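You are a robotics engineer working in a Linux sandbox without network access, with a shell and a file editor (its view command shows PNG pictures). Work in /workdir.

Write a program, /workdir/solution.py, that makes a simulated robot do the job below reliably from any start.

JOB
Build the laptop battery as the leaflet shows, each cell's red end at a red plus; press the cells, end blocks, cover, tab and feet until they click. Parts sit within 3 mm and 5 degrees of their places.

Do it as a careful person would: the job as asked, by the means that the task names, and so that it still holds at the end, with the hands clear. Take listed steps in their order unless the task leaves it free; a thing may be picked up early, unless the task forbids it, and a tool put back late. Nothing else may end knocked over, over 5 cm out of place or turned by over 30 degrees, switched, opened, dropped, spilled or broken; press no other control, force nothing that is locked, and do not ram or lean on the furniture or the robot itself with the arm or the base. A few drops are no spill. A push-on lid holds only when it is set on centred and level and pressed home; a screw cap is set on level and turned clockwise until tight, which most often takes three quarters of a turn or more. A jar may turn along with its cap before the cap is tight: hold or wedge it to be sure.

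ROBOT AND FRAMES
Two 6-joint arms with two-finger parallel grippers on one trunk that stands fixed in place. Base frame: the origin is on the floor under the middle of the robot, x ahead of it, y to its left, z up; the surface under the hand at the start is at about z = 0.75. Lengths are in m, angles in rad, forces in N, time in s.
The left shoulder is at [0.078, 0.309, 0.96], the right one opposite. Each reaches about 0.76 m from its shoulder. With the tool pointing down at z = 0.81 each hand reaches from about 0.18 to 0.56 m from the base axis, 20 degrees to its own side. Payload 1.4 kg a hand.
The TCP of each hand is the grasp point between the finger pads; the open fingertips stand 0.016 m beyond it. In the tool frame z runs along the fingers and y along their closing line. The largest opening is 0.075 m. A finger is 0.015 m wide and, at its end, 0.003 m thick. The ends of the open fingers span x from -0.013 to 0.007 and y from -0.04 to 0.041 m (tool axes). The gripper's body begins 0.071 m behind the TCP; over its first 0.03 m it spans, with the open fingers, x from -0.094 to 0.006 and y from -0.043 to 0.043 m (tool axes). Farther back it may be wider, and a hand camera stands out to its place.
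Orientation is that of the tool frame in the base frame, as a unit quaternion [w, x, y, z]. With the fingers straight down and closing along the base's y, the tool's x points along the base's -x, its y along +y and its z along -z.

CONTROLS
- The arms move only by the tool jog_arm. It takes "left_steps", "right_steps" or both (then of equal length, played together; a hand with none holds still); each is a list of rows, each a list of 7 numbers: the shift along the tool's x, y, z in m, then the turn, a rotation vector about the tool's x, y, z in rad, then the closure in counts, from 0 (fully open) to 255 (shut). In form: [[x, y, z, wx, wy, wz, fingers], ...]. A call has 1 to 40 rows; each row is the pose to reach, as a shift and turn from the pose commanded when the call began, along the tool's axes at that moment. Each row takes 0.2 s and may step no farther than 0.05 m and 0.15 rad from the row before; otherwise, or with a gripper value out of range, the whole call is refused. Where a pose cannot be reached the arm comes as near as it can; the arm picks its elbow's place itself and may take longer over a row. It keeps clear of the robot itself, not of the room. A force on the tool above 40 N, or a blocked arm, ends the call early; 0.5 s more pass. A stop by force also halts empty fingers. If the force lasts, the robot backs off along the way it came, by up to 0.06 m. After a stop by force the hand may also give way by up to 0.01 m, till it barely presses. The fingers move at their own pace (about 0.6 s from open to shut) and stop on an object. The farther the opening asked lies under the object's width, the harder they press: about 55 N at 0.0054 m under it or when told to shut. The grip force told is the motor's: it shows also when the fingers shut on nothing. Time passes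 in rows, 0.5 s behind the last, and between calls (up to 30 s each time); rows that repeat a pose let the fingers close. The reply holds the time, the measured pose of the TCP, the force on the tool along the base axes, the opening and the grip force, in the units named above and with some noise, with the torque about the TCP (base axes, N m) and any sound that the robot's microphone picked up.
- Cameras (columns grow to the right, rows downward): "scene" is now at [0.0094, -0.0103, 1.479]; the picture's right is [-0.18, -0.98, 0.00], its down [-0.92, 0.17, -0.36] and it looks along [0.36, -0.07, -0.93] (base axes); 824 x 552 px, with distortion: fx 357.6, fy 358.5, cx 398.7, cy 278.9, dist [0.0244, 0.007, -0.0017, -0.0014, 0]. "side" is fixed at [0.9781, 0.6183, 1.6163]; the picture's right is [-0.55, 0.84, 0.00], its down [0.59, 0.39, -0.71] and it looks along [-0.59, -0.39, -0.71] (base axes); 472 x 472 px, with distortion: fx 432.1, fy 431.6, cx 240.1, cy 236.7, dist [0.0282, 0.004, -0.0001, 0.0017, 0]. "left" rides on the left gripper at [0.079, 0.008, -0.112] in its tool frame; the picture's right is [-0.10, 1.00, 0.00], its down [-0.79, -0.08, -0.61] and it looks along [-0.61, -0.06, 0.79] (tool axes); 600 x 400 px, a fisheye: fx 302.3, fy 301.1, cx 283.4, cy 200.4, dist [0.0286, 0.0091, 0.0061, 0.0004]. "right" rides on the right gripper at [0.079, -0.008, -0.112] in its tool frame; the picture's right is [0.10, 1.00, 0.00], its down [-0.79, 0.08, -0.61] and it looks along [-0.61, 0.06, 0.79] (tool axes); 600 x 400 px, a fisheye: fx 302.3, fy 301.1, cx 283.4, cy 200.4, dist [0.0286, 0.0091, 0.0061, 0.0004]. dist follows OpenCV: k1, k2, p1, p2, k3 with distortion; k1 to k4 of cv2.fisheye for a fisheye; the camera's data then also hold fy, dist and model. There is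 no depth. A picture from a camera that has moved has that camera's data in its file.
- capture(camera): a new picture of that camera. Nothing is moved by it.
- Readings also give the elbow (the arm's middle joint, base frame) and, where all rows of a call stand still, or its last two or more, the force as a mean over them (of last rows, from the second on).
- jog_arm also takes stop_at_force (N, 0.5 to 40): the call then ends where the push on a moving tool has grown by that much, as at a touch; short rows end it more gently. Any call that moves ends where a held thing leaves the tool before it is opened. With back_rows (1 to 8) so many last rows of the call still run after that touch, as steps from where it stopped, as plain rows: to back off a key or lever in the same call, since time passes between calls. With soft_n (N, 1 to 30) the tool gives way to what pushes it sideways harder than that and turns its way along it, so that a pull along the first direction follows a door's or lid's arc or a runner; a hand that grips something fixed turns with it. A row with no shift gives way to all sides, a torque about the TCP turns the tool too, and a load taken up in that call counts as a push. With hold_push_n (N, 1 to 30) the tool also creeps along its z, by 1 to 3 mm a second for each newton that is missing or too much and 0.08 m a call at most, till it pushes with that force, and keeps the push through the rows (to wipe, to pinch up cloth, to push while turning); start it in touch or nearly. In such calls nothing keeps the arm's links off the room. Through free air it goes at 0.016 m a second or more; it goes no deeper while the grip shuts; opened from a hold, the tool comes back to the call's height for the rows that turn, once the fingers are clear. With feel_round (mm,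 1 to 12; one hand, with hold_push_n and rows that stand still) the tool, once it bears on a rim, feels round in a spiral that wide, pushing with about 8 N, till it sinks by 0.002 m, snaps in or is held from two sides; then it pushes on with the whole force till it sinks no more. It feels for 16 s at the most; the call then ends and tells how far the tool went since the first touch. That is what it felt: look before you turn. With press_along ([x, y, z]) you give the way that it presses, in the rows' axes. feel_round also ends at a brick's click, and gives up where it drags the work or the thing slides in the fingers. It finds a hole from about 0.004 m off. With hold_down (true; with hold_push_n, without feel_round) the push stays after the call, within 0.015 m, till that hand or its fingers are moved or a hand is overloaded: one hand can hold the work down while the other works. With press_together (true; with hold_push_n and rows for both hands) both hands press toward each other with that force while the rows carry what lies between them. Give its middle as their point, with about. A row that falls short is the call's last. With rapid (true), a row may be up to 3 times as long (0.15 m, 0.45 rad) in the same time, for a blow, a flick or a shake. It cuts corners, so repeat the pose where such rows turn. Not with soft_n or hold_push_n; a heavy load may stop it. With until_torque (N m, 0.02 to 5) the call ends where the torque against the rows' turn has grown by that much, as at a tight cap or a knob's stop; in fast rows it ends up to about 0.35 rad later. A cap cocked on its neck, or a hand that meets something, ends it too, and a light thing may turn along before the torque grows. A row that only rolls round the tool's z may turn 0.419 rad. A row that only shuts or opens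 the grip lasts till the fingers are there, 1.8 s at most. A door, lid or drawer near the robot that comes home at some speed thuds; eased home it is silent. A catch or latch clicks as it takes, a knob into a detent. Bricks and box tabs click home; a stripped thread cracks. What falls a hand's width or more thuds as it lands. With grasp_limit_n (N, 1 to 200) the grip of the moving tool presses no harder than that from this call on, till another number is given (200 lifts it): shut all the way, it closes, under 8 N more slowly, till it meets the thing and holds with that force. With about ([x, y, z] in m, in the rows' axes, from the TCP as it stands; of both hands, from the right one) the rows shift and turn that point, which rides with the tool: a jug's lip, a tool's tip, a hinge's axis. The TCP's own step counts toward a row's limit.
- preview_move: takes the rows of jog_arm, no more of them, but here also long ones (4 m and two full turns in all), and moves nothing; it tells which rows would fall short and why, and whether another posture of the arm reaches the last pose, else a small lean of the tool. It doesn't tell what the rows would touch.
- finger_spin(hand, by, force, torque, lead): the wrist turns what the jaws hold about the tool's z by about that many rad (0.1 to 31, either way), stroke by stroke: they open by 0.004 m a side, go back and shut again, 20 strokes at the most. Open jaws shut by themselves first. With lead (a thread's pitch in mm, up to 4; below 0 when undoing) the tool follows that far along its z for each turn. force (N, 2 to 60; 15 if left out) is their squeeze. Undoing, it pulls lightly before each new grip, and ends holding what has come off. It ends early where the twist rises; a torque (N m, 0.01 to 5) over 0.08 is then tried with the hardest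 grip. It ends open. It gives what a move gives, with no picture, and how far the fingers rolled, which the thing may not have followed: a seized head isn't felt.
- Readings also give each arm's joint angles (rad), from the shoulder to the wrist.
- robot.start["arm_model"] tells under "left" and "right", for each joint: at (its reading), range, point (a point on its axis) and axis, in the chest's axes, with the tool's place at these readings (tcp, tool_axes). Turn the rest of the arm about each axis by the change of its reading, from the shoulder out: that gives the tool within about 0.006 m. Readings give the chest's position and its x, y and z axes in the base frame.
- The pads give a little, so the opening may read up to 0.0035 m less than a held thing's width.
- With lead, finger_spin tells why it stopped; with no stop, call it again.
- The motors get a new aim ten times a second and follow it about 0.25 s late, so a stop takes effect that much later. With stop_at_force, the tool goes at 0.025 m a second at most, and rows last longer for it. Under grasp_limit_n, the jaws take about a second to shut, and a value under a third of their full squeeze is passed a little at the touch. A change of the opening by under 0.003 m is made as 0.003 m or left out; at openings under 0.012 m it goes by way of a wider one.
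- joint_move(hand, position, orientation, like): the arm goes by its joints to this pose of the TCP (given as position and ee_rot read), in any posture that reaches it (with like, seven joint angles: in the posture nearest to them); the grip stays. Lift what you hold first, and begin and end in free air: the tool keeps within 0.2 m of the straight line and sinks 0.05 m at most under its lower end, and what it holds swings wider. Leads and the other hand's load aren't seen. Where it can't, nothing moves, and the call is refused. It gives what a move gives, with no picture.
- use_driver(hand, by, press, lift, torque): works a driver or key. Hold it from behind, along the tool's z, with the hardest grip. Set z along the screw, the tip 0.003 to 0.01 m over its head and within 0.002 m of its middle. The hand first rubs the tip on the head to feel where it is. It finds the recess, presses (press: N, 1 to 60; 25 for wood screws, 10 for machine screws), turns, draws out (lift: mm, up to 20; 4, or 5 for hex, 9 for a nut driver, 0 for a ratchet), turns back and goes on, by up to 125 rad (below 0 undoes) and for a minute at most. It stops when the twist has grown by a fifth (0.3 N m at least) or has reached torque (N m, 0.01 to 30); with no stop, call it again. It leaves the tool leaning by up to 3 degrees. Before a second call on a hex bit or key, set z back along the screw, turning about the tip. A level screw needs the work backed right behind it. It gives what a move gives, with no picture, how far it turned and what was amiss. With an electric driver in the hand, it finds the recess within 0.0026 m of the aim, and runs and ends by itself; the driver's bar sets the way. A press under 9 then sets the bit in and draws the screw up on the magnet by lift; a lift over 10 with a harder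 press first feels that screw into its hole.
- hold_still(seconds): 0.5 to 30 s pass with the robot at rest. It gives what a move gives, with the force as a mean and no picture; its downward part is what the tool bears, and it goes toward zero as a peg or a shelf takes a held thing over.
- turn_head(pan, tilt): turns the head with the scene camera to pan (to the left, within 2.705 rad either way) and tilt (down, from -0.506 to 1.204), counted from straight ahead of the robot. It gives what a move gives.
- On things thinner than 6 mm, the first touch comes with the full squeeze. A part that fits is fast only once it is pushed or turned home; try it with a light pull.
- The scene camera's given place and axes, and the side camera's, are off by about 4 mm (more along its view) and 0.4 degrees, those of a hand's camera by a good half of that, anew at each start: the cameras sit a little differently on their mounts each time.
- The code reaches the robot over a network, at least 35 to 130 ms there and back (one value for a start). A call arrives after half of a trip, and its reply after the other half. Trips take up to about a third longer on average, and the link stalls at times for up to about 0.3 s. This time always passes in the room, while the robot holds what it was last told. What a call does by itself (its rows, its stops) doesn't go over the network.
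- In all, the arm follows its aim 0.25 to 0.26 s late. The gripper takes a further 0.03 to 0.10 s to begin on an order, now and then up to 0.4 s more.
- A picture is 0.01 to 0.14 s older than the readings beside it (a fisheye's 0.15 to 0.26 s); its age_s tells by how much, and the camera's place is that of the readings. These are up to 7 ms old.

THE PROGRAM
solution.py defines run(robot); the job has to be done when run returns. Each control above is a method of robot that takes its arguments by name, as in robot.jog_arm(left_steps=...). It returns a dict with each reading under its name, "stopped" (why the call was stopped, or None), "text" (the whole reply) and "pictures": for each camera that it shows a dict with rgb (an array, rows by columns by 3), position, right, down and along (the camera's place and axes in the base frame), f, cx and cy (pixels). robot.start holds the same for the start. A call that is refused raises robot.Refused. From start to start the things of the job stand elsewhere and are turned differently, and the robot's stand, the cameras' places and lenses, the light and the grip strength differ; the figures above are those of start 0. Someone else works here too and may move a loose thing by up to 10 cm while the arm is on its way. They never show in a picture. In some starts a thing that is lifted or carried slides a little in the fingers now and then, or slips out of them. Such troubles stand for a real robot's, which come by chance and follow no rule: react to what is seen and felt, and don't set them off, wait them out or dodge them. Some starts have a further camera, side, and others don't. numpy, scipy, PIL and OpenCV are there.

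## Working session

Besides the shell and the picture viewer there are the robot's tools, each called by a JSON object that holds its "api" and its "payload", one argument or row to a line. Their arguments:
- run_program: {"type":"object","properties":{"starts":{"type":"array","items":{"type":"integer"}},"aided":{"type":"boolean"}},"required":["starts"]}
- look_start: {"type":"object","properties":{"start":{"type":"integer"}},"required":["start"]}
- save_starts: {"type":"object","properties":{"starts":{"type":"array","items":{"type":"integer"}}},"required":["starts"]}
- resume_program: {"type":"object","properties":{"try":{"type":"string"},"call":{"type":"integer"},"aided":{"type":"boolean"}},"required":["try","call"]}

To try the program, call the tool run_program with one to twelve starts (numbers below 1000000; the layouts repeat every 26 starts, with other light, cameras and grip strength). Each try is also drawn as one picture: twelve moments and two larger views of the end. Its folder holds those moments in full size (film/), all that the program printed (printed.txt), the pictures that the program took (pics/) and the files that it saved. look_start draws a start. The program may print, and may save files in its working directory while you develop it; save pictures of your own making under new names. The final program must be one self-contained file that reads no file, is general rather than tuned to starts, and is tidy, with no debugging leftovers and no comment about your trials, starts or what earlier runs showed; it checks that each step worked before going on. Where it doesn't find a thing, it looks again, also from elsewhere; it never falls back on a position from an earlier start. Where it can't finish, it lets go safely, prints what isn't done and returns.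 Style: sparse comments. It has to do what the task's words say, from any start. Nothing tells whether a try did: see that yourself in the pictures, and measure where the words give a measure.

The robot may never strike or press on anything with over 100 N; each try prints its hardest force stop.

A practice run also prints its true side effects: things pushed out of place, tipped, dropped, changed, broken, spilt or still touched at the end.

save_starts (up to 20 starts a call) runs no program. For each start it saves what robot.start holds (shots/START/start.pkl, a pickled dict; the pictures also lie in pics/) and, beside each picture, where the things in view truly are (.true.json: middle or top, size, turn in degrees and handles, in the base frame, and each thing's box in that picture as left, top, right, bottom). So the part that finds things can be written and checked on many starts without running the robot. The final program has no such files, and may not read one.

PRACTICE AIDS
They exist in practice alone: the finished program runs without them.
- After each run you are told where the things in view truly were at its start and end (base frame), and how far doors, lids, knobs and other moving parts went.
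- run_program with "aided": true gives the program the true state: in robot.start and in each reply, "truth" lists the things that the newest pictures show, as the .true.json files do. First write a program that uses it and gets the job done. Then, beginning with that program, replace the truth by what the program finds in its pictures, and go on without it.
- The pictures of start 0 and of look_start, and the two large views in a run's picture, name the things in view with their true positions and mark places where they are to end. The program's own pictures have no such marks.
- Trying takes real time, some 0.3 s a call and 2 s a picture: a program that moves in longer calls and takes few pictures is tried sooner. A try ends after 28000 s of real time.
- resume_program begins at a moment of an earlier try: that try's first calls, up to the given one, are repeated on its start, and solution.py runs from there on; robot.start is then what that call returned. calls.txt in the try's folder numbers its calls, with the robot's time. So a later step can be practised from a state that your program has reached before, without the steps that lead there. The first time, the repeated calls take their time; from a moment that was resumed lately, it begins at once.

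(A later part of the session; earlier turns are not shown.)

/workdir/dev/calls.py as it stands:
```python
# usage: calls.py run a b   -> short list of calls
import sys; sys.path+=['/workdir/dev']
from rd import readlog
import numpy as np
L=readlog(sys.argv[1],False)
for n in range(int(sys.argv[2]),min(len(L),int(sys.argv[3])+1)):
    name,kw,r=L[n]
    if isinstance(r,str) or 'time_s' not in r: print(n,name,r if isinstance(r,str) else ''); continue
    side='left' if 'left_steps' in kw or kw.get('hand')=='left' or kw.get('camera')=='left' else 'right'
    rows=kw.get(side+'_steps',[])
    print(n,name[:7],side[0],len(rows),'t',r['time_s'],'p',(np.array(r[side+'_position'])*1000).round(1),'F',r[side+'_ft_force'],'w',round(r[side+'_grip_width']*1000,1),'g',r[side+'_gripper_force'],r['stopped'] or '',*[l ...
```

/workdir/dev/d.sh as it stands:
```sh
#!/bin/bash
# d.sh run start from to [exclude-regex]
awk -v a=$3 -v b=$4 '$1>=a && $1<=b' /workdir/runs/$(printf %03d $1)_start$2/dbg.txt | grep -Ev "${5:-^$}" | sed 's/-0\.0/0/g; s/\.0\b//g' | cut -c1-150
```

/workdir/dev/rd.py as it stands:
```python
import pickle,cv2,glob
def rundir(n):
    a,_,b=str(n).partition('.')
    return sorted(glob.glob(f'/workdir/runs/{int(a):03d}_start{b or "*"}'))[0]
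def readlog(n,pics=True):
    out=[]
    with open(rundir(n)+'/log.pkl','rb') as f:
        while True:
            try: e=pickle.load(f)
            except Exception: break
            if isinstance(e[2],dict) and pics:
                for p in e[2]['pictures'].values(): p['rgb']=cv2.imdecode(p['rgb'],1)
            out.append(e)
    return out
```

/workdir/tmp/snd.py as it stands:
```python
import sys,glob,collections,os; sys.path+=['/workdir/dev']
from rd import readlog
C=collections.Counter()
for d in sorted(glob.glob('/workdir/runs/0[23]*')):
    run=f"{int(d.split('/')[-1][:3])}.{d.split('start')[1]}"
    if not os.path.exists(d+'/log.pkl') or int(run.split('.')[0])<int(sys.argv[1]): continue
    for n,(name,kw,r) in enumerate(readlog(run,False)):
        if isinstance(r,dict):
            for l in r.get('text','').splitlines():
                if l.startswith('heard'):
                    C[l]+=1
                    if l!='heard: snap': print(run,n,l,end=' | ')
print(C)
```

{"api": "run_program", "payload": {
  "starts": [58,82,59,62,89,65,69,70,97,72,73,75],
  "aided": true
}}

```text
start 58: the program ran to its end; ended at 1850 s after 1029 calls; force stops 0; side effects: none; picture: runs/037_start58/film.png
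truly, at the start (base frame, m): red protection board middle [0.65, -0.256, 0.769], turned -64.0 degrees; yellow thermal cutout middle [0.512, -0.189, 0.769], turned -125.0 degrees; green round cell middle [0.449, 0.261, 0.769], turned -85.0 degrees; green round cell middle [0.429, 0.151, 0.77], turned 24.0 degrees; green round cell middle [0.507, 0.266, 0.769], turned 95.0 degrees; green round cell middle [0.515, 0.171, 0.769], turned -85.0 degrees; green round cell middle [0.607, 0.339, 0.766], turned 159.0 degrees; green round cell middle [0.573, 0.176, 0.769], turned -85.0 degrees; blue contact block middle [0.469, -0.241, 0.767], turned -5.0 degrees; white charge gauge middle [0.492, -0.348, 0.763], turned -170.0 degrees; black battery cover middle [0.473, -0.016, 0.768], turned -85.0 degrees; orange release tab middle [0.452, -0.365, 0.755], turned 81.0 degrees; grey battery foot middle [0.588, -0.24, 0.765], turned -97.0 degrees; grey battery foot middle [0.458, -0.293, 0.765], turned -83.0 degrees; battery leaflet middle [0.52, 0.576, 0.883], turned -65.0 degrees; top key middle [0.659, 0.36, 0.774], slid to -0.0 (shut 0.0, open 0.002)
truly, at the end (base frame, m): red protection board middle [0.567, 0.022, 0.776], turned 95.0 degrees; yellow thermal cutout middle [0.578, -0.074, 0.772], turned -85.0 degrees; green round cell middle [0.595, -0.074, 0.772], turned -86.0 degrees; green round cell middle [0.549, 0.06, 0.772], turned -84.0 degrees; green round cell middle [0.555, -0.009, 0.772], turned -85.0 degrees; green round cell middle [0.589, -0.006, 0.772], turned -86.0 degrees; green round cell middle [0.561, -0.077, 0.772], turned -86.0 degrees; green round cell middle [0.583, 0.063, 0.772], turned -86.0 degrees; blue contact block middle [0.582, -0.122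, 0.773], turned -85.0 degrees; white charge gauge middle [0.562, 0.108, 0.773], turned 94.0 degrees; black battery cover middle [0.456, -0.015, 0.768], turned -85.0 degrees; orange release tab middle [0.452, -0.365, 0.755], turned 81.0 degrees; grey battery foot middle [0.588, -0.239, 0.765], turned -97.0 degrees; grey battery foot middle [0.459, -0.293, 0.765], turned -83.0 degrees; battery leaflet middle [0.52, 0.576, 0.883], turned -65.0 degrees
truly, parts that move: top key slides from 0 (shut) to 2 (open) mm: -0 at the start, -0 to -0 on the way, -0 at the end; brk key slides from 0 (shut) to 2 (open) mm: -0 at the start, -0 to -0 on the way, -0 at the end; f five key slides from 0 (shut) to 2 (open) mm: -0 at the start, -0 to -0 on the way, -0 at the end; f four key slides from 0 (shut) to 2 (open) mm: -0 at the start, -0 to -0 on the way, -0 at the end; louder button slides from 0 (shut) to 1 (open) mm: -0 at the start, -0 to -0 on the way, -0 at the end; quieter button slides from 0 (shut) to 1 (open) mm: -0 at the start, -0 to -0 on the way, -0 at the end; fan wheel turns from 0 (shut) to 360 (open) degrees: -0 at the start, -0 to -0 on the way, -0 at the end; f two key slides from 0 (shut) to 2 (open) mm: -0 at the start, -0 to -0 on the way, -0 at the end
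Trouble: the cell 4 is not seated
Trouble: the cell is not under the fingers
Trouble: the cell 4 is not seated
Trouble: the cell is not under the fingers
Trouble: the right arm stopped short: stopped in row 13 (right hand): the held thing left the tool; the commanded pose is now the measured one
Trouble: the board is not under the fingers
Trouble: the cover does not go in
Trouble: the cover does not go in
Trouble: the cover does not go in
Trouble: the cover does not go in
Trouble: the cover does not go in
Trouble: the cover does not go in
Trouble: the cover does not go in
Trouble: the cover does not go in
Trouble: the cover does not go in
Trouble: the cover does not go in
Not done: cover, left foot, right foot, tab
calls 1029 sim s 1850 MB 192 real s 2213 cpu s 241

start 82: the program ran to its end; ended at 1667 s after 844 calls; force stops 2, the hardest at 40 N; side effects: none; picture: runs/037_start82/film.png
truly, at the start (base frame, m): red protection board middle [0.629, -0.16, 0.769], turned -89.0 degrees; yellow thermal cutout middle [0.578, -0.222, 0.769], turned -21.0 degrees; green round cell middle [0.396, 0.283, 0.769], turned -77.0 degrees; green round cell middle [0.418, 0.19, 0.769], turned 103.0 degrees; green round cell middle [0.452, 0.297, 0.769], turned 103.0 degrees; green round cell middle [0.475, 0.204, 0.769], turned -77.0 degrees; green round cell middle [0.54, 0.33, 0.769], turned -109.0 degrees; green round cell middle [0.531, 0.217, 0.769], turned -77.0 degrees; blue contact block middle [0.411, -0.064, 0.762], turned -104.0 degrees; white charge gauge middle [0.476, -0.178, 0.767], turned 107.0 degrees; black battery cover middle [0.461, 0.013, 0.768], turned -77.0 degrees; orange release tab middle [0.559, -0.338, 0.755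], turned -18.0 degrees; grey battery foot middle [0.651, -0.004, 0.758], turned -80.0 degrees; grey battery foot middle [0.686, -0.316, 0.755], turned -133.0 degrees; battery mat board middle [0.517, 0.027, 0.758], turned -77.0 degrees; grey battery shell middle [0.556, 0.036, 0.768], turned -77.0 degrees
truly, at the end (base frame, m): red protection board middle [0.544, 0.063, 0.772], turned 103.0 degrees; yellow thermal cutout middle [0.566, -0.033, 0.772], turned -77.0 degrees; green round cell middle [0.583, -0.03, 0.772], turned -78.0 degrees; green round cell middle [0.55, -0.037, 0.772], turned -78.0 degrees; green round cell middle [0.534, 0.03, 0.772], turned -77.0 degrees; green round cell middle [0.553, 0.105, 0.772], turned -77.0 degrees; green round cell middle [0.519, 0.097, 0.772], turned -76.0 degrees; green round cell middle [0.568, 0.037, 0.772], turned -77.0 degrees; blue contact block middle [0.577, -0.079, 0.773], turned -77.0 degrees; white charge gauge middle [0.526, 0.146, 0.773], turned 103.0 degrees; black battery cover middle [0.551, 0.034, 0.779], turned -77.0 degrees; orange release tab middle [0.564, 0.036, 0.79], turned 103.0 degrees; grey battery foot middle [0.569, -0.046, 0.79], turned -78.0 degrees; grey battery foot middle [0.533, 0.114, 0.79], turned -76.0 degrees; battery leaflet middle [0.419, 0.605, 0.883], turned -57.0 degrees; top key middle [0.589, 0.412, 0.774], slid to -0.0 (shut 0.0, open 0.002)
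truly, parts that move: top key slides from 0 (shut) to 2 (open) mm: -0 at the start, -0 to -0 on the way, -0 at the end; brk key slides from 0 (shut) to 2 (open) mm: -0 at the start, -0 to -0 on the way, -0 at the end; f five key slides from 0 (shut) to 2 (open) mm: -0 at the start, -0 to -0 on the way, -0 at the end; f four key slides from 0 (shut) to 2 (open) mm: -0 at the start, -0 to -0 on the way, -0 at the end; louder button slides from 0 (shut) to 1 (open) mm: -0 at the start, -0 to -0 on the way, -0 at the end; quieter button slides from 0 (shut) to 1 (open) mm: -0 at the start, -0 to -0 on the way, -0 at the end; f two key slides from 0 (shut) to 2 (open) mm: -0 at the start, -0 to -0 on the way, -0 at the end; f one key slides from 0 (shut) to 2 (open) mm: -0 at the start, -0 to -0 on the way, -0 at the end
Trouble: the grasp of the block failed
Trouble: the right arm stopped short: stopped in row 1 (right hand): the force on the tool passed its limit at 40 N (the readings are from after the stop); the commanded pose is now the measured one
Trouble: the right arm stopped short: stopped in row 14 (right hand): the force on the tool passed its limit at 40 N (the readings are from after the stop); the commanded pose is now the measured one
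Trouble: the contact block is not seated
Trouble: something is in the way of the right hand
Trouble: something is in the way of the right hand
Trouble: the left foot does not go in
Trouble: the tab does not go in
The battery is built.
calls 844 sim s 1667 MB 204 real s 1822 cpu s 200

start 59: the program ran to its end; ended at 736 s after 390 calls; force stops 0; side effects: none; picture: runs/037_start59/film.png
truly, at the start (base frame, m): red protection board middle [0.419, -0.426, 0.759], turned 10.0 degrees; yellow thermal cutout middle [0.493, -0.105, 0.765], turned -157.0 degrees; green round cell middle [0.345, 0.212, 0.769], turned -95.0 degrees; green round cell middle [0.337, 0.116, 0.769], turned 85.0 degrees; green round cell middle [0.403, 0.207, 0.769], turned 85.0 degrees; green round cell middle [0.395, 0.112, 0.769], turned -95.0 degrees; green round cell middle [0.495, 0.187, 0.769], turned 81.0 degrees; green round cell middle [0.453, 0.107, 0.769], turned -95.0 degrees; blue contact block middle [0.292, -0.406, 0.757], turned 22.0 degrees; white charge gauge middle [0.252, -0.192, 0.757], turned -13.0 degrees; black battery cover middle [0.322, -0.065, 0.768], turned -95.0 degrees; orange release tab middle [0.275, -0.274, 0.765], turned -66.0 degrees; grey battery foot middle [0.266, -0.347, 0.765], turned 95.0 degrees; grey battery foot middle [0.494, -0.158, 0.755], turned 12.0 degrees; battery mat board middle [0.38, -0.07, 0.758], turned -95.0 degrees; grey battery shell middle [0.42, -0.073, 0.768], turned -95.0 degrees
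truly, at the end (base frame, m): red protection board middle [0.422, -0.044, 0.772], turned 85.0 degrees; yellow thermal cutout middle [0.413, -0.141, 0.772], turned -95.0 degrees; green round cell middle [0.437, -0.075, 0.772], turned -95.0 degrees; green round cell middle [0.408, -0.003, 0.772], turned -95.0 degrees; green round cell middle [0.397, -0.141, 0.772], turned -95.0 degrees; green round cell middle [0.443, -0.006, 0.772], turned -95.0 degrees; green round cell middle [0.402, -0.072, 0.772], turned -95.0 degrees; green round cell middle [0.431, -0.144, 0.772], turned -96.0 degrees; blue contact block middle [0.41, -0.189, 0.773], turned 85.0 degrees; white charge gauge middle [0.429, 0.042, 0.773], turned -94.0 degrees; black battery cover middle [0.42, -0.074, 0.779], turned -95.0 degrees; orange release tab middle [0.433, -0.075, 0.79], turned 85.0 degrees; grey battery foot middle [0.427, 0.008, 0.79], turned -95.0 degrees; grey battery foot middle [0.413, -0.155, 0.79], turned 86.0 degrees; battery leaflet middle [0.468, 0.51, 0.883], turned -75.0 degrees; copper heat sink middle [0.566, -0.319, 0.766], turned -97.0 degrees
truly, parts that move: top key slides from 0 (shut) to 2 (open) mm: -0 at the start, -0 to -0 on the way, -0 at the end; power button slides from 0 (shut) to 1 (open) mm: -0 at the start, -0 to -0 on the way, -0 at the end; f five key slides from 0 (shut) to 2 (open) mm: -0 at the start, -0 to -0 on the way, -0 at the end; louder button slides from 0 (shut) to 1 (open) mm: -0 at the start, -0 to -0 on the way, -0 at the end; quieter button slides from 0 (shut) to 1 (open) mm: -0 at the start, -0 to -0 on the way, -0 at the end; f two key slides from 0 (shut) to 2 (open) mm: -0 at the start, -0 to -0 on the way, -0 at the end; f one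 key slides from 0 (shut) to 2 (open) mm: -0 at the start, -0 to -0 on the way, -0 at the end; fan wheel turns from 0 (shut) to 360 (open) degrees: -0 at the start, -0 to -0 on the way, -0 at the end
Trouble: the cell 6 is not seated
The battery is built.
calls 390 sim s 736 MB 177 real s 917 cpu s 68

start 62: the program ran to its end; ended at 1361 s after 661 calls; force stops 1, the hardest at 42 N; side effects: pack cell0 on the floor; picture: runs/037_start62/film.png
truly, at the start (base frame, m): red protection board middle [0.358, -0.353, 0.759], turned -30.0 degrees; yellow thermal cutout middle [0.308, -0.054, 0.759], turned 115.0 degrees; green round cell middle [0.36, 0.277, 0.769], turned -87.0 degrees; green round cell middle [0.366, 0.182, 0.769], turned 93.0 degrees; green round cell middle [0.418, 0.28, 0.769], turned 93.0 degrees; green round cell middle [0.423, 0.184, 0.769], turned -87.0 degrees; green round cell middle [0.504, 0.301, 0.77], turned -130.0 degrees; green round cell middle [0.481, 0.187, 0.769], turned -87.0 degrees; blue contact block middle [0.464, -0.348, 0.757], turned -108.0 degrees; white charge gauge middle [0.487, -0.25, 0.767], turned 135.0 degrees; black battery cover middle [0.374, 0.0, 0.768], turned -87.0 degrees; orange release tab middle [0.304, 0.007, 0.755], turned 105.0 degrees; grey battery foot middle [0.563, -0.139, 0.755], turned 103.0 degrees; grey battery foot middle [0.49, -0.161, 0.765], turned -72.0 degrees; battery leaflet middle [0.443, 0.589, 0.883], turned -67.0 degrees; battery mat board middle [0.432, 0.003, 0.758], turned -87.0 degrees
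truly, at the end (base frame, m): red protection board middle [0.358, -0.353, 0.759], turned -30.0 degrees; yellow thermal cutout middle [0.308, -0.054, 0.759], turned 115.0 degrees; green round cell middle [-0.591, 0.136, 0.009], turned -22.0 degrees; green round cell middle [0.455, 0.004, 0.772], turned -87.0 degrees; green round cell middle [0.452, 0.073, 0.772], turned -87.0 degrees; green round cell middle [0.49, 0.006, 0.772], turned -87.0 degrees; green round cell middle [0.493, -0.063, 0.772], turned -89.0 degrees; green round cell middle [0.486, 0.075, 0.772], turned -88.0 degrees; blue contact block middle [0.478, -0.11, 0.773], turned -86.0 degrees; white charge gauge middle [0.467, 0.121, 0.773], turned 92.0 degrees; black battery cover middle [0.375, 0.0, 0.768], turned -87.0 degrees; orange release tab middle [0.304, 0.007, 0.755], turned 105.0 degrees; grey battery foot middle [0.563, -0.139, 0.755], turned 103.0 degrees; grey battery foot middle [0.491, -0.161, 0.765], turned -72.0 degrees; battery leaflet middle [0.443, 0.589, 0.883], turned -67.0 degrees; top key middle [0.574, 0.368, 0.774], slid to -0.0 (shut 0.0, open 0.002)
truly, parts that move: top key slides from 0 (shut) to 2 (open) mm: -0 at the start, -0 to -0 on the way, -0 at the end; prt key slides from 0 (shut) to 2 (open) mm: -0 at the start, -0 to -0 on the way, -0 at the end; power button slides from 0 (shut) to 1 (open) mm: -0 at the start, -0 to -0 on the way, -0 at the end; louder button slides from 0 (shut) to 1 (open) mm: -0 at the start, -0 to -0 on the way, -0 at the end; quieter button slides from 0 (shut) to 1 (open) mm: -0 at the start, -0 to -0 on the way, -0 at the end; fan wheel turns from 0 (shut) to 360 (open) degrees: -0 at the start, -0 to -0 on the way, -0 at the end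; ins key slides from 0 (shut) to 2 (open) mm: -0 at the start, -0 to -0 on the way, -0 at the end; f two key slides from 0 (shut) to 2 (open) mm: -0 at the start, -0 to -0 on the way, -0 at the end
Trouble: the left arm stopped short: stopped in row 5 (left hand): the held thing left the tool; the commanded pose is now the measured one
Trouble: no cell is to be seen
Trouble: no cell is to be seen
Trouble: no cell is to be seen
Trouble: no cell is to be seen
Trouble: no cell is to be seen
Trouble: no cell is to be seen
Trouble: no cell is to be seen
Trouble: no cell is to be seen
Trouble: no cell is to be seen
Trouble: no cell is to be seen
Not done: cell 6, board, cutout, cover, left foot, right foot, tab
calls 661 sim s 1361 MB 161 real s 1456 cpu s 291

start 89: the program ran to its end; ended at 870 s after 467 calls; force stops 0; side effects: none; picture: runs/037_start89/film.png
truly, at the start (base frame, m): red protection board middle [0.515, -0.38, 0.759], turned -37.0 degrees; yellow thermal cutout middle [0.385, -0.248, 0.759], turned -41.0 degrees; green round cell middle [0.463, 0.278, 0.769], turned -91.0 degrees; green round cell middle [0.461, 0.182, 0.769], turned 89.0 degrees; green round cell middle [0.521, 0.277, 0.769], turned 89.0 degrees; green round cell middle [0.519, 0.181, 0.769], turned -91.0 degrees; green round cell middle [0.616, 0.273, 0.769], turned -75.0 degrees; green round cell middle [0.577, 0.18, 0.769], turned -91.0 degrees; blue contact block middle [0.616, -0.058, 0.767], turned -165.0 degrees; white charge gauge middle [0.495, -0.263, 0.767], turned 25.0 degrees; black battery cover middle [0.458, 0.0, 0.768], turned -91.0 degrees; orange release tab middle [0.412, -0.372, 0.755], turned -21.0 degrees; grey battery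 foot middle [0.379, -0.315, 0.755], turned 164.0 degrees; grey battery foot middle [0.384, -0.155, 0.755], turned 130.0 degrees; battery leaflet middle [0.571, 0.595, 0.883], turned -73.0 degrees; battery mat board middle [0.516, -0.001, 0.758], turned -91.0 degrees
truly, at the end (base frame, m): red protection board middle [0.557, 0.029, 0.772], turned 89.0 degrees; yellow thermal cutout middle [0.555, -0.069, 0.772], turned -92.0 degrees; green round cell middle [0.541, 0.068, 0.772], turned -91.0 degrees; green round cell middle [0.538, -0.07, 0.772], turned -91.0 degrees; green round cell middle [0.539, -0.001, 0.772], turned -91.0 degrees; green round cell middle [0.572, -0.07, 0.772], turned -92.0 degrees; green round cell middle [0.574, -0.001, 0.772], turned -92.0 degrees; green round cell middle [0.575, 0.068, 0.772], turned -92.0 degrees; blue contact block middle [0.554, -0.117, 0.773], turned -92.0 degrees; white charge gauge middle [0.559, 0.114, 0.773], turned -91.0 degrees; black battery cover middle [0.557, -0.001, 0.779], turned -91.0 degrees; orange release tab middle [0.57, -0.001, 0.79], turned -91.0 degrees; grey battery foot middle [0.558, 0.081, 0.79], turned 89.0 degrees; grey battery foot middle [0.555, -0.083, 0.79], turned 88.0 degrees; battery leaflet middle [0.571, 0.595, 0.883], turned -73.0 degrees
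truly, parts that move: top key slides from 0 (shut) to 2 (open) mm: -0 at the start, -0 to -0 on the way, -0 at the end; f five key slides from 0 (shut) to 2 (open) mm: -0 at the start, -0 to -0 on the way, -0 at the end; f four key slides from 0 (shut) to 2 (open) mm: -0 at the start, -0 to -0 on the way, -0 at the end; louder button slides from 0 (shut) to 1 (open) mm: -0 at the start, -0 to -0 on the way, -0 at the end; quieter button slides from 0 (shut) to 1 (open) mm: -0 at the start, -0 to -0 on the way, -0 at the end; front right heat sink screw turns from 0 (shut) to 2320 (open) degrees: 0 at the start, 0 to 0 on the way, 0 at the end; fan wheel turns from 0 (shut) to 360 (open) degrees: -0 at the start, -0 to -0 on the way, -0 at the end; f two key slides from 0 (shut) to 2 (open) mm: -0 at the start, -0 to -0 on the way, -0 at the end
Trouble: the cell 6 is not seated
Trouble: the grasp of the cell failed
The battery is built.
calls 467 sim s 870 MB 189 real s 1013 cpu s 85

start 65: the program ran to its end; ended at 912 s after 470 calls; force stops 0; side effects: none; picture: runs/037_start65/film.png
truly, at the start (base frame, m): red protection board middle [0.441, -0.541, 0.759], turned -13.0 degrees; yellow thermal cutout middle [0.291, -0.457, 0.759], turned -31.0 degrees; green round cell middle [0.493, 0.079, 0.769], turned -103.0 degrees; green round cell middle [0.471, -0.014, 0.769], turned 76.0 degrees; green round cell middle [0.518, 0.074, 0.769], turned -91.0 degrees; green round cell middle [0.527, -0.028, 0.769], turned -104.0 degrees; green round cell middle [0.658, 0.121, 0.759], turned 145.0 degrees; green round cell middle [0.583, -0.041, 0.769], turned -104.0 degrees; blue contact block middle [0.423, -0.577, 0.757], turned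 122.0 degrees; white charge gauge middle [0.493, -0.519, 0.767], turned -6.0 degrees; black battery cover middle [0.387, -0.265, 0.768], turned 63.0 degrees; orange release tab middle [0.351, -0.468, 0.765], turned 170.0 degrees; grey battery foot middle [0.307, -0.544, 0.755], turned -17.0 degrees; grey battery foot middle [0.57, -0.275, 0.765], turned 3.0 degrees; battery mat board middle [0.484, -0.205, 0.758], turned -104.0 degrees; grey battery shell middle [0.523, -0.214, 0.768], turned -104.0 degrees
truly, at the end (base frame, m): red protection board middle [0.53, -0.185, 0.772], turned 76.0 degrees; yellow thermal cutout middle [0.506, -0.28, 0.772], turned -104.0 degrees; green round cell middle [0.506, -0.21, 0.772], turned -103.0 degrees; green round cell middle [0.523, -0.285, 0.772], turned -104.0 degrees; green round cell middle [0.522, -0.143, 0.772], turned -103.0 degrees; green round cell middle [0.556, -0.151, 0.772], turned -104.0 degrees; green round cell middle [0.49, -0.277, 0.772], turned -104.0 degrees; green round cell middle [0.54, -0.218, 0.772], turned -104.0 degrees; blue contact block middle [0.496, -0.326, 0.773], turned -104.0 degrees; white charge gauge middle [0.55, -0.102, 0.773], turned 78.0 degrees; black battery cover middle [0.523, -0.214, 0.779], turned -104.0 degrees; orange release tab middle [0.535, -0.217, 0.79], turned -105.0 degrees; grey battery foot middle [0.542, -0.134, 0.79], turned 77.0 degrees; grey battery foot middle [0.503, -0.293, 0.79], turned 77.0 degrees; battery mat board middle [0.484, -0.204, 0.758], turned -104.0 degrees; grey battery shell middle [0.523, -0.214, 0.768], turned -104.0 degrees
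truly, parts that move: power button slides from 0 (shut) to 1 (open) mm: -0 at the start, -0 to -0 on the way, -0 at the end; f five key slides from 0 (shut) to 2 (open) mm: -0 at the start, -0 to -0 on the way, -0 at the end; louder button slides from 0 (shut) to 1 (open) mm: -0 at the start, -0 to -0 on the way, -0 at the end; quieter button slides from 0 (shut) to 1 (open) mm: -0 at the start, -0 to -0 on the way, -0 at the end; fan wheel turns from 0 (shut) to 360 (open) degrees: -0 at the start, -0 to -0 on the way, -0 at the end; f one key slides from 0 (shut) to 2 (open) mm: -0 at the start, -0 to -0 on the way, -0 at the end; f two key slides from 0 (shut) to 2 (open) mm: -0 at the start, -0 to -0 on the way, -0 at the end; f six key slides from 0 (shut) to 2 (open) mm: -0 at the start, -0 to -0 on the way, -0 at the end
Trouble: the right foot does not go in
The battery is built.
calls 470 sim s 912 MB 183 real s 1117 cpu s 86

start 69: the program ran to its end; ended at 833 s after 428 calls; force stops 1, the hardest at 40 N; side effects: none; picture: runs/037_start69/film.png
truly, at the start (base frame, m): red protection board middle [0.486, -0.247, 0.769], turned 15.0 degrees; yellow thermal cutout middle [0.532, -0.038, 0.769], turned -142.0 degrees; green round cell middle [0.362, 0.286, 0.769], turned -87.0 degrees; green round cell middle [0.367, 0.191, 0.769], turned 93.0 degrees; green round cell middle [0.42, 0.289, 0.769], turned 93.0 degrees; green round cell middle [0.424, 0.193, 0.769], turned -87.0 degrees; green round cell middle [0.504, 0.295, 0.769], turned 108.0 degrees; green round cell middle [0.482, 0.196, 0.769], turned -87.0 degrees; blue contact block middle [0.369, -0.219, 0.767], turned 28.0 degrees; white charge gauge middle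 [0.561, -0.157, 0.762], turned 13.0 degrees; black battery cover middle [0.376, 0.009, 0.768], turned -87.0 degrees; orange release tab middle [0.352, -0.343, 0.755], turned -24.0 degrees; grey battery foot middle [0.471, -0.347, 0.755], turned 53.0 degrees; grey battery foot middle [0.421, -0.35, 0.755], turned -91.0 degrees; battery mat board middle [0.434, 0.012, 0.758], turned -87.0 degrees; grey battery shell middle [0.474, 0.014, 0.768], turned -87.0 degrees
truly, at the end (base frame, m): red protection board middle [0.473, 0.044, 0.772], turned 93.0 degrees; yellow thermal cutout middle [0.478, -0.055, 0.772], turned -87.0 degrees; green round cell middle [0.492, 0.014, 0.772], turned -88.0 degrees; green round cell middle [0.46, -0.056, 0.772], turned -87.0 degrees; green round cell middle [0.454, 0.082, 0.772], turned -87.0 degrees; green round cell middle [0.488, 0.083, 0.772], turned -87.0 degrees; green round cell middle [0.457, 0.013, 0.772], turned -87.0 degrees; green round cell middle [0.495, -0.055, 0.772], turned -88.0 degrees; blue contact block middle [0.48, -0.102, 0.773], turned 92.0 degrees; white charge gauge middle [0.469, 0.129, 0.773], turned -88.0 degrees; black battery cover middle [0.474, 0.013, 0.779], turned -87.0 degrees; orange release tab middle [0.487, 0.014, 0.79], turned -87.0 degrees; grey battery foot middle [0.47, 0.095, 0.79], turned 91.0 degrees; grey battery foot middle [0.478, -0.068, 0.79], turned -89.0 degrees; battery leaflet middle [0.445, 0.598, 0.883], turned -67.0 degrees; top key middle [0.575, 0.377, 0.774], slid to -0.0 (shut 0.0, open 0.002)
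truly, parts that move: top key slides from 0 (shut) to 2 (open) mm: -0 at the start, -0 to -0 on the way, -0 at the end; prt key slides from 0 (shut) to 2 (open) mm: -0 at the start, -0 to -0 on the way, -0 at the end; f five key slides from 0 (shut) to 2 (open) mm: -0 at the start, -0 to -0 on the way, -0 at the end; louder button slides from 0 (shut) to 1 (open) mm: -0 at the start, -0 to -0 on the way, -0 at the end; quieter button slides from 0 (shut) to 1 (open) mm: -0 at the start, -0 to -0 on the way, -0 at the end; fan wheel turns from 0 (shut) to 360 (open) degrees: -0 at the start, -0 to -0 on the way, -0 at the end; front left heat sink screw turns from 0 (shut) to 2320 (open) degrees: 0 at the start, 0 to 0 on the way, 0 at the end; front right heat sink screw turns from 0 (shut) to 2320 (open) degrees: 0 at the start, 0 to 0 on the way, 0 at the end
The battery is built.
calls 428 sim s 833 MB 186 real s 996 cpu s 87

start 70: the program ran to its end; ended at 940 s after 494 calls; force stops 0; side effects: none; picture: runs/037_start70/film.png
truly, at the start (base frame, m): red protection board middle [0.596, -0.349, 0.759], turned -6.0 degrees; yellow thermal cutout middle [0.476, -0.369, 0.759], turned 43.0 degrees; green round cell middle [0.433, 0.283, 0.771], turned -172.0 degrees; green round cell middle [0.451, 0.169, 0.769], turned 96.0 degrees; green round cell middle [0.499, 0.27, 0.769], turned 96.0 degrees; green round cell middle [0.509, 0.175, 0.769], turned -84.0 degrees; green round cell middle [0.556, 0.306, 0.77], turned 131.0 degrees; green round cell middle [0.56, 0.236, 0.769], turned 5.0 degrees; blue contact block middle [0.636, -0.129, 0.767], turned -177.0 degrees; white charge gauge middle [0.529, -0.205, 0.767],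 turned 100.0 degrees; black battery cover middle [0.469, -0.012, 0.768], turned -84.0 degrees; orange release tab middle [0.534, -0.288, 0.765], turned 152.0 degrees; grey battery foot middle [0.588, -0.259, 0.765], turned 26.0 degrees; grey battery foot middle [0.412, -0.182, 0.755], turned -175.0 degrees; battery leaflet middle [0.509, 0.58, 0.883], turned -64.0 degrees; top key middle [0.65, 0.366, 0.774], slid to -0.0 (shut 0.0, open 0.002)
truly, at the end (base frame, m): red protection board middle [0.565, 0.028, 0.772], turned 96.0 degrees; yellow thermal cutout middle [0.574, -0.07, 0.772], turned 95.0 degrees; green round cell middle [0.584, -0.001, 0.772], turned -85.0 degrees; green round cell middle [0.55, -0.004, 0.772], turned -85.0 degrees; green round cell middle [0.543, 0.064, 0.772], turned -84.0 degrees; green round cell middle [0.578, 0.068, 0.772], turned -85.0 degrees; green round cell middle [0.557, -0.073, 0.772], turned -86.0 degrees; green round cell middle [0.591, -0.07, 0.772], turned -85.0 degrees; blue contact block middle [0.579, -0.118, 0.773], turned 96.0 degrees; white charge gauge middle [0.556, 0.112, 0.773], turned 96.0 degrees; black battery cover middle [0.567, -0.003, 0.779], turned -84.0 degrees; orange release tab middle [0.58, -0.001, 0.79], turned 94.0 degrees; grey battery foot middle [0.575, -0.084, 0.79], turned 96.0 degrees; grey battery foot middle [0.559, 0.079, 0.79], turned -85.0 degrees; battery leaflet middle [0.509, 0.58, 0.883], turned -64.0 degrees
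truly, parts that move: top key slides from 0 (shut) to 2 (open) mm: -0 at the start, -0 to -0 on the way, -0 at the end; brk key slides from 0 (shut) to 2 (open) mm: -0 at the start, -0 to -0 on the way, -0 at the end; power button slides from 0 (shut) to 1 (open) mm: -0 at the start, -0 to -0 on the way, -0 at the end; f five key slides from 0 (shut) to 2 (open) mm: -0 at the start, -0 to -0 on the way, -0 at the end; louder button slides from 0 (shut) to 1 (open) mm: -0 at the start, -0 to -0 on the way, -0 at the end; quieter button slides from 0 (shut) to 1 (open) mm: -0 at the start, -0 to -0 on the way, -0 at the end; f two key slides from 0 (shut) to 2 (open) mm: -0 at the start, -0 to -0 on the way, -0 at the end; f one key slides from 0 (shut) to 2 (open) mm: -0 at the start, -0 to -0 on the way, -0 at the end
Trouble: the contact block is not seated
The battery is built.
calls 494 sim s 940 MB 188 real s 1134 cpu s 82

start 97: the program ran to its end; ended at 1788 s after 946 calls; force stops 0; side effects: none; picture: runs/037_start97/film.png
truly, at the start (base frame, m): red protection board middle [0.429, -0.423, 0.768], turned -89.0 degrees; yellow thermal cutout middle [0.511, -0.279, 0.769], turned -169.0 degrees; green round cell middle [0.53, 0.163, 0.771], turned 61.0 degrees; green round cell middle [0.52, 0.082, 0.769], turned 84.0 degrees; green round cell middle [0.588, 0.171, 0.769], turned 84.0 degrees; green round cell middle [0.578, 0.076, 0.769], turned -96.0 degrees; green round cell middle [0.638, 0.181, 0.771], turned -133.0 degrees; green round cell middle [0.636, 0.07, 0.769], turned -96.0 degrees; blue contact block middle [0.587, -0.445, 0.757], turned -110.0 degrees; white charge gauge middle [0.484, -0.442, 0.757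], turned -119.0 degrees; black battery cover middle [0.502, -0.1, 0.768], turned -96.0 degrees; orange release tab middle [0.42, -0.188, 0.755], turned -128.0 degrees; grey battery foot middle [0.531, -0.386, 0.765], turned 109.0 degrees; grey battery foot middle [0.661, -0.207, 0.763], turned 126.0 degrees; battery leaflet middle [0.657, 0.47, 0.883], turned -76.0 degrees; battery mat board middle [0.56, -0.105, 0.758], turned -96.0 degrees
truly, at the end (base frame, m): red protection board middle [0.43, -0.425, 0.767], turned -89.0 degrees; yellow thermal cutout middle [0.512, -0.279, 0.769], turned -169.0 degrees; green round cell middle [0.53, 0.163, 0.771], turned 65.0 degrees; green round cell middle [0.522, 0.082, 0.769], turned 84.0 degrees; green round cell middle [0.589, 0.172, 0.769], turned 84.0 degrees; green round cell middle [0.625, -0.057, 0.773], turned -97.0 degrees; green round cell middle [0.638, 0.182, 0.771], turned -133.0 degrees; green round cell middle [0.617, -0.126, 0.782], turned -98.0 degrees; blue contact block middle [0.586, -0.238, 0.778], turned -96.0 degrees; white charge gauge middle [0.613, -0.009, 0.773], turned -97.0 degrees; black battery cover middle [0.503, -0.099, 0.768], turned -96.0 degrees; orange release tab middle [0.42, -0.188, 0.755], turned -128.0 degrees; grey battery foot middle [0.531, -0.385, 0.765], turned 109.0 degrees; grey battery foot middle [0.665, -0.208, 0.762], turned 135.0 degrees
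truly, parts that move: f five key slides from 0 (shut) to 2 (open) mm: -0 at the start, -0 to -0 on the way, -0 at the end; power button slides from 0 (shut) to 1 (open) mm: -0 at the start, -0 to -0 on the way, -0 at the end; louder button slides from 0 (shut) to 1 (open) mm: -0 at the start, -0 to -0 on the way, -0 at the end; quieter button slides from 0 (shut) to 1 (open) mm: -0 at the start, -0 to -0 on the way, -0 at the end; fan wheel turns from 0 (shut) to 360 (open) degrees: -0 at the start, -0 to -0 on the way, -0 at the end; f two key slides from 0 (shut) to 2 (open) mm: -0 at the start, -0 to -0 on the way, -0 at the end; f one key slides from 0 (shut) to 2 (open) mm: -0 at the start, -0 to -0 on the way, -0 at the end; f four key slides from 0 (shut) to 2 (open) mm: -0 at the start, -0 to -0 on the way, -0 at the end
Trouble: something is in the way of the right hand
Trouble: the cell 2 is not seated
Trouble: the shell is out of its brackets
Trouble: the shell is out of its brackets
Trouble: the shell is out of its brackets
Trouble: the shell is out of its brackets
Trouble: the shell is out of its brackets
Trouble: the shell is out of its brackets
Trouble: the shell is out of its brackets
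Trouble: the shell is out of its brackets
Not done: cell 2, cell 3, cell 4, cell 5, cell 6, board, cutout, cover, left foot, right foot, tab
calls 946 sim s 1788 MB 182 real s 1756 cpu s 129

start 72: the program ran to its end; ended at 766 s after 412 calls; force stops 0; side effects: none; picture: runs/037_start72/film.png
truly, at the start (base frame, m): red protection board middle [0.516, -0.361, 0.759], turned -151.0 degrees; yellow thermal cutout middle [0.33, -0.317, 0.759], turned -129.0 degrees; green round cell middle [0.296, 0.278, 0.769], turned -48.0 degrees; green round cell middle [0.342, 0.172, 0.769], turned 97.0 degrees; green round cell middle [0.356, 0.265, 0.769], turned 101.0 degrees; green round cell middle [0.4, 0.179, 0.769], turned -83.0 degrees; green round cell middle [0.461, 0.321, 0.769], turned -19.0 degrees; green round cell middle [0.457, 0.186, 0.769], turned -83.0 degrees; blue contact block middle [0.563, -0.263, 0.766], turned 132.0 degrees; white charge gauge middle [0.402, -0.19, 0.767], turned -157.0 degrees; black battery cover middle [0.364, -0.008, 0.768], turned -83.0 degrees; orange release tab middle [0.36, -0.21, 0.765], turned -40.0 degrees; grey battery foot middle [0.304, -0.07, 0.755], turned 73.0 degrees; grey battery foot middle [0.531, -0.064, 0.765], turned -21.0 degrees; battery mat board middle [0.422, -0.001, 0.758], turned -83.0 degrees; grey battery shell middle [0.461, 0.003, 0.768], turned -83.0 degrees
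truly, at the end (base frame, m): red protection board middle [0.458, 0.033, 0.772], turned -83.0 degrees; yellow thermal cutout middle [0.469, -0.064, 0.772], turned -83.0 degrees; green round cell middle [0.47, 0.074, 0.772], turned -83.0 degrees; green round cell middle [0.452, -0.067, 0.772], turned -83.0 degrees; green round cell middle [0.444, 0.001, 0.772], turned -83.0 degrees; green round cell middle [0.486, -0.063, 0.772], turned -84.0 degrees; green round cell middle [0.436, 0.07, 0.772], turned -82.0 degrees; green round cell middle [0.478, 0.005, 0.772], turned -83.0 degrees; blue contact block middle [0.475, -0.111, 0.773], turned 97.0 degrees; white charge gauge middle [0.447, 0.118, 0.773], turned -82.0 degrees; black battery cover middle [0.461, 0.003, 0.779], turned -83.0 degrees; orange release tab middle [0.474, 0.005, 0.79], turned -83.0 degrees; grey battery foot middle [0.471, -0.078, 0.79], turned 96.0 degrees; grey battery foot middle [0.452, 0.085, 0.79], turned -84.0 degrees; battery leaflet middle [0.392, 0.585, 0.883], turned -63.0 degrees; top key middle [0.538, 0.373, 0.774], slid to -0.0 (shut 0.0, open 0.002)
truly, parts that move: top key slides from 0 (shut) to 2 (open) mm: -0 at the start, -0 to -0 on the way, -0 at the end; ins key slides from 0 (shut) to 2 (open) mm: -0 at the start, -0 to -0 on the way, -0 at the end; power button slides from 0 (shut) to 1 (open) mm: -0 at the start, -0 to -0 on the way, -0 at the end; f five key slides from 0 (shut) to 2 (open) mm: -0 at the start, -0 to -0 on the way, -0 at the end; louder button slides from 0 (shut) to 1 (open) mm: -0 at the start, -0 to -0 on the way, -0 at the end; quieter button slides from 0 (shut) to 1 (open) mm: -0 at the start, -0 to -0 on the way, -0 at the end; f one key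 slides from 0 (shut) to 2 (open) mm: -0 at the start, -0 to -0 on the way, -0 at the end; f two key slides from 0 (shut) to 2 (open) mm: -0 at the start, -0 to -0 on the way, -0 at the end
Trouble: the tab is not under the fingers
The battery is built.
calls 412 sim s 766 MB 188 real s 933 cpu s 75

start 73: the program ran to its end; ended at 1196 s after 643 calls; force stops 2, the hardest at 43 N; side effects: none; picture: runs/037_start73/film.png
truly, at the start (base frame, m): red protection board middle [0.576, -0.393, 0.769], turned 39.0 degrees; yellow thermal cutout middle [0.389, -0.276, 0.765], turned 178.0 degrees; green round cell middle [0.432, 0.188, 0.769], turned 81.0 degrees; green round cell middle [0.461, 0.059, 0.769], turned 87.0 degrees; green round cell middle [0.523, 0.152, 0.769], turned 87.0 degrees; green round cell middle [0.519, 0.057, 0.769], turned -93.0 degrees; green round cell middle [0.61, 0.179, 0.769], turned -43.0 degrees; green round cell middle [0.598, 0.065, 0.769], turned 109.0 degrees; blue contact block middle [0.375, -0.463, 0.757], turned 61.0 degrees; white charge gauge middle [0.389, -0.168, 0.762], turned -89.0 degrees; black battery cover middle [0.453, -0.123, 0.768], turned -93.0 degrees; orange release tab middle [0.392, -0.362, 0.763], turned 22.0 degrees; grey battery foot middle [0.514, -0.481, 0.755], turned -157.0 degrees; grey battery foot middle [0.402, -0.325, 0.765], turned 176.0 degrees; battery leaflet middle [0.576, 0.458, 0.883], turned -73.0 degrees; battery mat board middle [0.511, -0.125, 0.758], turned -93.0 degrees
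truly, at the end (base frame, m): red protection board middle [0.554, -0.097, 0.772], turned 88.0 degrees; yellow thermal cutout middle [0.549, -0.195, 0.772], turned 88.0 degrees; green round cell middle [0.567, -0.197, 0.772], turned -93.0 degrees; green round cell middle [0.57, -0.128, 0.772], turned -93.0 degrees; green round cell middle [0.533, -0.195, 0.772], turned -93.0 degrees; green round cell middle [0.573, -0.059, 0.772], turned -92.0 degrees; green round cell middle [0.539, -0.057, 0.772], turned -93.0 degrees; green round cell middle [0.536, -0.126, 0.772], turned -93.0 degrees; blue contact block middle [0.548, -0.242, 0.773], turned 88.0 degrees; white charge gauge middle [0.558, -0.012, 0.773], turned 86.0 degrees; black battery cover middle [0.553, -0.127, 0.779], turned -92.0 degrees; orange release tab middle [0.566, -0.128, 0.79], turned 86.0 degrees; grey battery foot middle [0.556, -0.045, 0.79], turned -93.0 degrees; grey battery foot middle [0.549, -0.209, 0.79], turned 87.0 degrees; battery leaflet middle [0.576, 0.458, 0.883], turned -73.0 degrees
truly, parts that move: power button slides from 0 (shut) to 1 (open) mm: -0 at the start, -0 to -0 on the way, -0 at the end; f five key slides from 0 (shut) to 2 (open) mm: -0 at the start, -0 to -0 on the way, -0 at the end; louder button slides from 0 (shut) to 1 (open) mm: -0 at the start, -0 to -0 on the way, -0 at the end; quieter button slides from 0 (shut) to 1 (open) mm: -0 at the start, -0 to -0 on the way, -0 at the end; front left heat sink screw turns from 0 (shut) to 2320 (open) degrees: 0 at the start, 0 to 0 on the way, 0 at the end; f two key slides from 0 (shut) to 2 (open) mm: -0 at the start, -0 to -0 on the way, -0 at the end; f one key slides from 0 (shut) to 2 (open) mm: -0 at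 the start, -0 to -0 on the way, -0 at the end; fan wheel turns from 0 (shut) to 360 (open) degrees: -0 at the start, -0 to -0 on the way, -0 at the end
Trouble: the gauge is not seated
Trouble: the cell 4 is not seated
Trouble: the cell 4 is not seated
The battery is built.
calls 643 sim s 1196 MB 187 real s 1398 cpu s 113

start 75: the program ran to its end; ended at 1198 s after 634 calls; force stops 1, the hardest at 40 N; side effects: none; picture: runs/037_start75/film.png
truly, at the start (base frame, m): red protection board middle [0.468, -0.092, 0.769], turned 18.0 degrees; yellow thermal cutout middle [0.492, -0.276, 0.759], turned 154.0 degrees; green round cell middle [0.442, 0.367, 0.769], turned -85.0 degrees; green round cell middle [0.41, 0.278, 0.769], turned -10.0 degrees; green round cell middle [0.499, 0.371, 0.769], turned 95.0 degrees; green round cell middle [0.507, 0.275, 0.769], turned -85.0 degrees; green round cell middle [0.557, 0.376, 0.769], turned -85.0 degrees; green round cell middle [0.565, 0.28, 0.769], turned -85.0 degrees; blue contact block middle [0.452, -0.226, 0.767], turned 107.0 degrees; white charge gauge middle [0.537, -0.263, 0.757], turned -8.0 degrees; black battery cover middle [0.464, 0.09, 0.768], turned -85.0 degrees; orange release tab middle [0.431, -0.148, 0.763], turned 45.0 degrees; grey battery foot middle [0.652, 0.009, 0.758], turned -54.0 degrees; grey battery foot middle [0.584, -0.282, 0.755], turned 83.0 degrees; battery leaflet middle [0.517, 0.688, 0.883], turned -67.0 degrees
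truly, at the end (base frame, m): red protection board middle [0.56, 0.128, 0.772], turned -85.0 degrees; yellow thermal cutout middle [0.567, 0.03, 0.772], turned 94.0 degrees; green round cell middle [0.585, 0.03, 0.772], turned -86.0 degrees; green round cell middle [0.539, 0.165, 0.772], turned -87.0 degrees; green round cell middle [0.55, 0.028, 0.772], turned -85.0 degrees; green round cell middle [0.574, 0.168, 0.772], turned -86.0 degrees; green round cell middle [0.545, 0.097, 0.772], turned -85.0 degrees; green round cell middle [0.579, 0.099, 0.772], turned -86.0 degrees; blue contact block middle [0.571, -0.017, 0.773], turned 95.0 degrees; white charge gauge middle [0.553, 0.213, 0.773], turned -86.0 degrees; black battery cover middle [0.562, 0.098, 0.779], turned -86.0 degrees; orange release tab middle [0.43, -0.147, 0.762], turned 45.0 degrees; grey battery foot middle [0.652, 0.009, 0.758], turned -54.0 degrees; grey battery foot middle [0.556, 0.18, 0.79], turned 94.0 degrees; battery leaflet middle [0.517, 0.688, 0.883], turned -67.0 degrees
truly, parts that move: power button slides from 0 (shut) to 1 (open) mm: -0 at the start, -0 to -0 on the way, -0 at the end; f five key slides from 0 (shut) to 2 (open) mm: -0 at the start, -0 to -0 on the way, -0 at the end; louder button slides from 0 (shut) to 1 (open) mm: -0 at the start, -0 to -0 on the way, -0 at the end; quieter button slides from 0 (shut) to 1 (open) mm: -0 at the start, -0 to -0 on the way, -0 at the end; fan wheel turns from 0 (shut) to 360 (open) degrees: -0 at the start, -0 to -0 on the way, -0 at the end; f two key slides from 0 (shut) to 2 (open) mm: -0 at the start, -0 to -0 on the way, -0 at the end; f one key slides from 0 (shut) to 2 (open) mm: -0 at the start, -0 to -0 on the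 way, -0 at the end; num key slides from 0 (shut) to 2 (open) mm: -0 at the start, -0 to -0 on the way, -0 at the end
Trouble: the gauge does not go in
Trouble: the foot is not under the fingers
Trouble: there is no way to grasp the foot
Trouble: there is no way to grasp the foot
Trouble: there is no way to grasp the foot
Trouble: there is no way to grasp the foot
Trouble: there is no way to grasp the foot
Trouble: there is no way to grasp the foot
Trouble: there is no way to grasp the foot
Trouble: something is in the way of the left hand
Trouble: no foot is to be seen
Trouble: there is no way to grasp the foot
Not done: right foot, tab
calls 634 sim s 1198 MB 203 real s 1347 cpu s 179
```

```bash
cd /workdir && cp solution.py tmp/sol037.py; python3 tmp/snd.py 37; grep -h "=====\|TROUBLE" runs/037_start62/dbg.txt | head -12 | cut -c1-100; n=$(grep -m1 TROUBLE runs/037_start62/dbg.txt | cut -d' ' -f1); dev/d.sh 37 62 $((n-14)) $((n+1)); python3 dev/calls.py 37.62 $((n-6)) $((n+3))
```

```text
37.62 140 heard: thud | 37.62 141 heard: thud | 37.62 168 heard: pop | 37.73 252 heard: pop | 37.73 434 heard: pop | Counter({'heard: snap': 127, 'heard: pop': 3, 'heard: thud': 2})
20 ===== gauge 
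48 ===== contact block 
78 ===== cell 1 
107 ===== cell 2 
130 ===== cell 3 
140 TROUBLE the left arm stopped short: stopped in row 5 (left hand): the held thing left the tool; 
197 ===== cell 4 
225 ===== cell 5 
250 ===== cell 6 
281 TROUBLE no cell is to be seen 
320 TROUBLE no cell is to be seen 
367 TROUBLE no cell is to be seen 
126 look l 0.72/295 0.82/1232 [0 0.2 0.3 0.1 0.1 0] 
126 shell 0.74/356 0.81/1712 [-0.7 -0.4 -0.2 -0.2 0.1 0] 
126 refine cell 0.41/173 True [-1.2 17.6 17.8 0 0 0.7] TRUE [0 17.1 19] y-1 t7
126 in seat [-0.5 0.7 5.8 0 0 0.7] 
128 touch [0.2 0.6 -0.9 -0.1 -0.2 -0.2] [-0.8 10.7 42.6 -180 18 -90] 
129 press 14 [-0.2 0.3 -5.1 -0.1 0.1 -0.1] ['heard: snap'] 
130 ===== cell 3 
132 look l 0.64/414 0.71/353 [0.1 -1.1 0 -0.2 0 0] 
132 measure cell 0.89 True [-279.2 -97.9 9 0 0 -0.8] TRUE [-277.3 -96.6 9] y0 t2
132 refine cell 0.69/170 True [-278.8 -98 8.9 0 0.4 0] TRUE [-277.3 -96.6 9] y0 t2
132 plan left 0.68 True take [-278.7 -102.1 28.1 179.6 28 -90.2] leave [68.2 10.8 37.7 -180 34 -90] 
134 look l 0.67/657 0.70/214 [-0.9 0.4 0.4 0.1 0 0.4] 
134 refine cell 0.65/180 True [-278.4 -97.5 8.8 0 0.6 0.6] TRUE [-277.3 -96.6 9] y0 t2
135 landed [-1.9 2.1 1.1 0.3 -0.2 0.6] 
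137 landed [-0.6 -0.4 0.2 -0.1 -0.1 0.4] 
138 width 64.00 65.00 10.00 
139 look l 0.58/539 0.64/146 [0.4 0.2 0.9 0.1 0 -0.2] 
139 hold 0.57/172 [-0.1 0.2 0.1 0.1 0.3 -0.2] 64.00 
140 TROUBLE the left arm stopped short: stopped in row 5 (left hand): the held thing left the tool; the commanded pose is now the measured one 
134 capture 
135 jog_arm l 10 t 248.8 p [360.5 276.8 789.3] F [1.2, 2.9, 3.9] w 74.5 g 0.1 
136 jog_arm l 3 t 250.0 p [362.2 275.9 803. ] F [0.4, 1.7, -4.0] w 74.5 g 0.2 
137 jog_arm l 6 t 251.8 p [358.  275.6 788.3] F [0.5, 0.8, 2.9] w 74.5 g 0.1 
138 jog_arm l 2 t 253.2 p [358.  275.3 788.2] F [0.1, 0.8, 3.8] w 64.0 g 38.2 
139 capture 
140 jog_arm l 5 t 256.0 p [358.1 275.8 814.2] F [0.8, 0.2, 0.4] w 24.3 g 0.1 stopped in row 5 (left hand): the held thing left the tool; the commanded pose is now the measured one heard: thud
141 jog_arm l 2 t 257.0 p [358.9 276.5 841.3] F [0.7, 0.7, -2.0] w 0.0 g 15.7  heard: thud
142 joint_m l 0 t 257.8 p [357.5 276.9 840.8] F [0.3, 0.8, -0.2] w 0.0 g 42.9 
143 jog_arm l 18 t 262.0 p [469.2 -68.4 818.4] F [-7.7, 10.4, -0.3] w 75.0 g 0.1 
```

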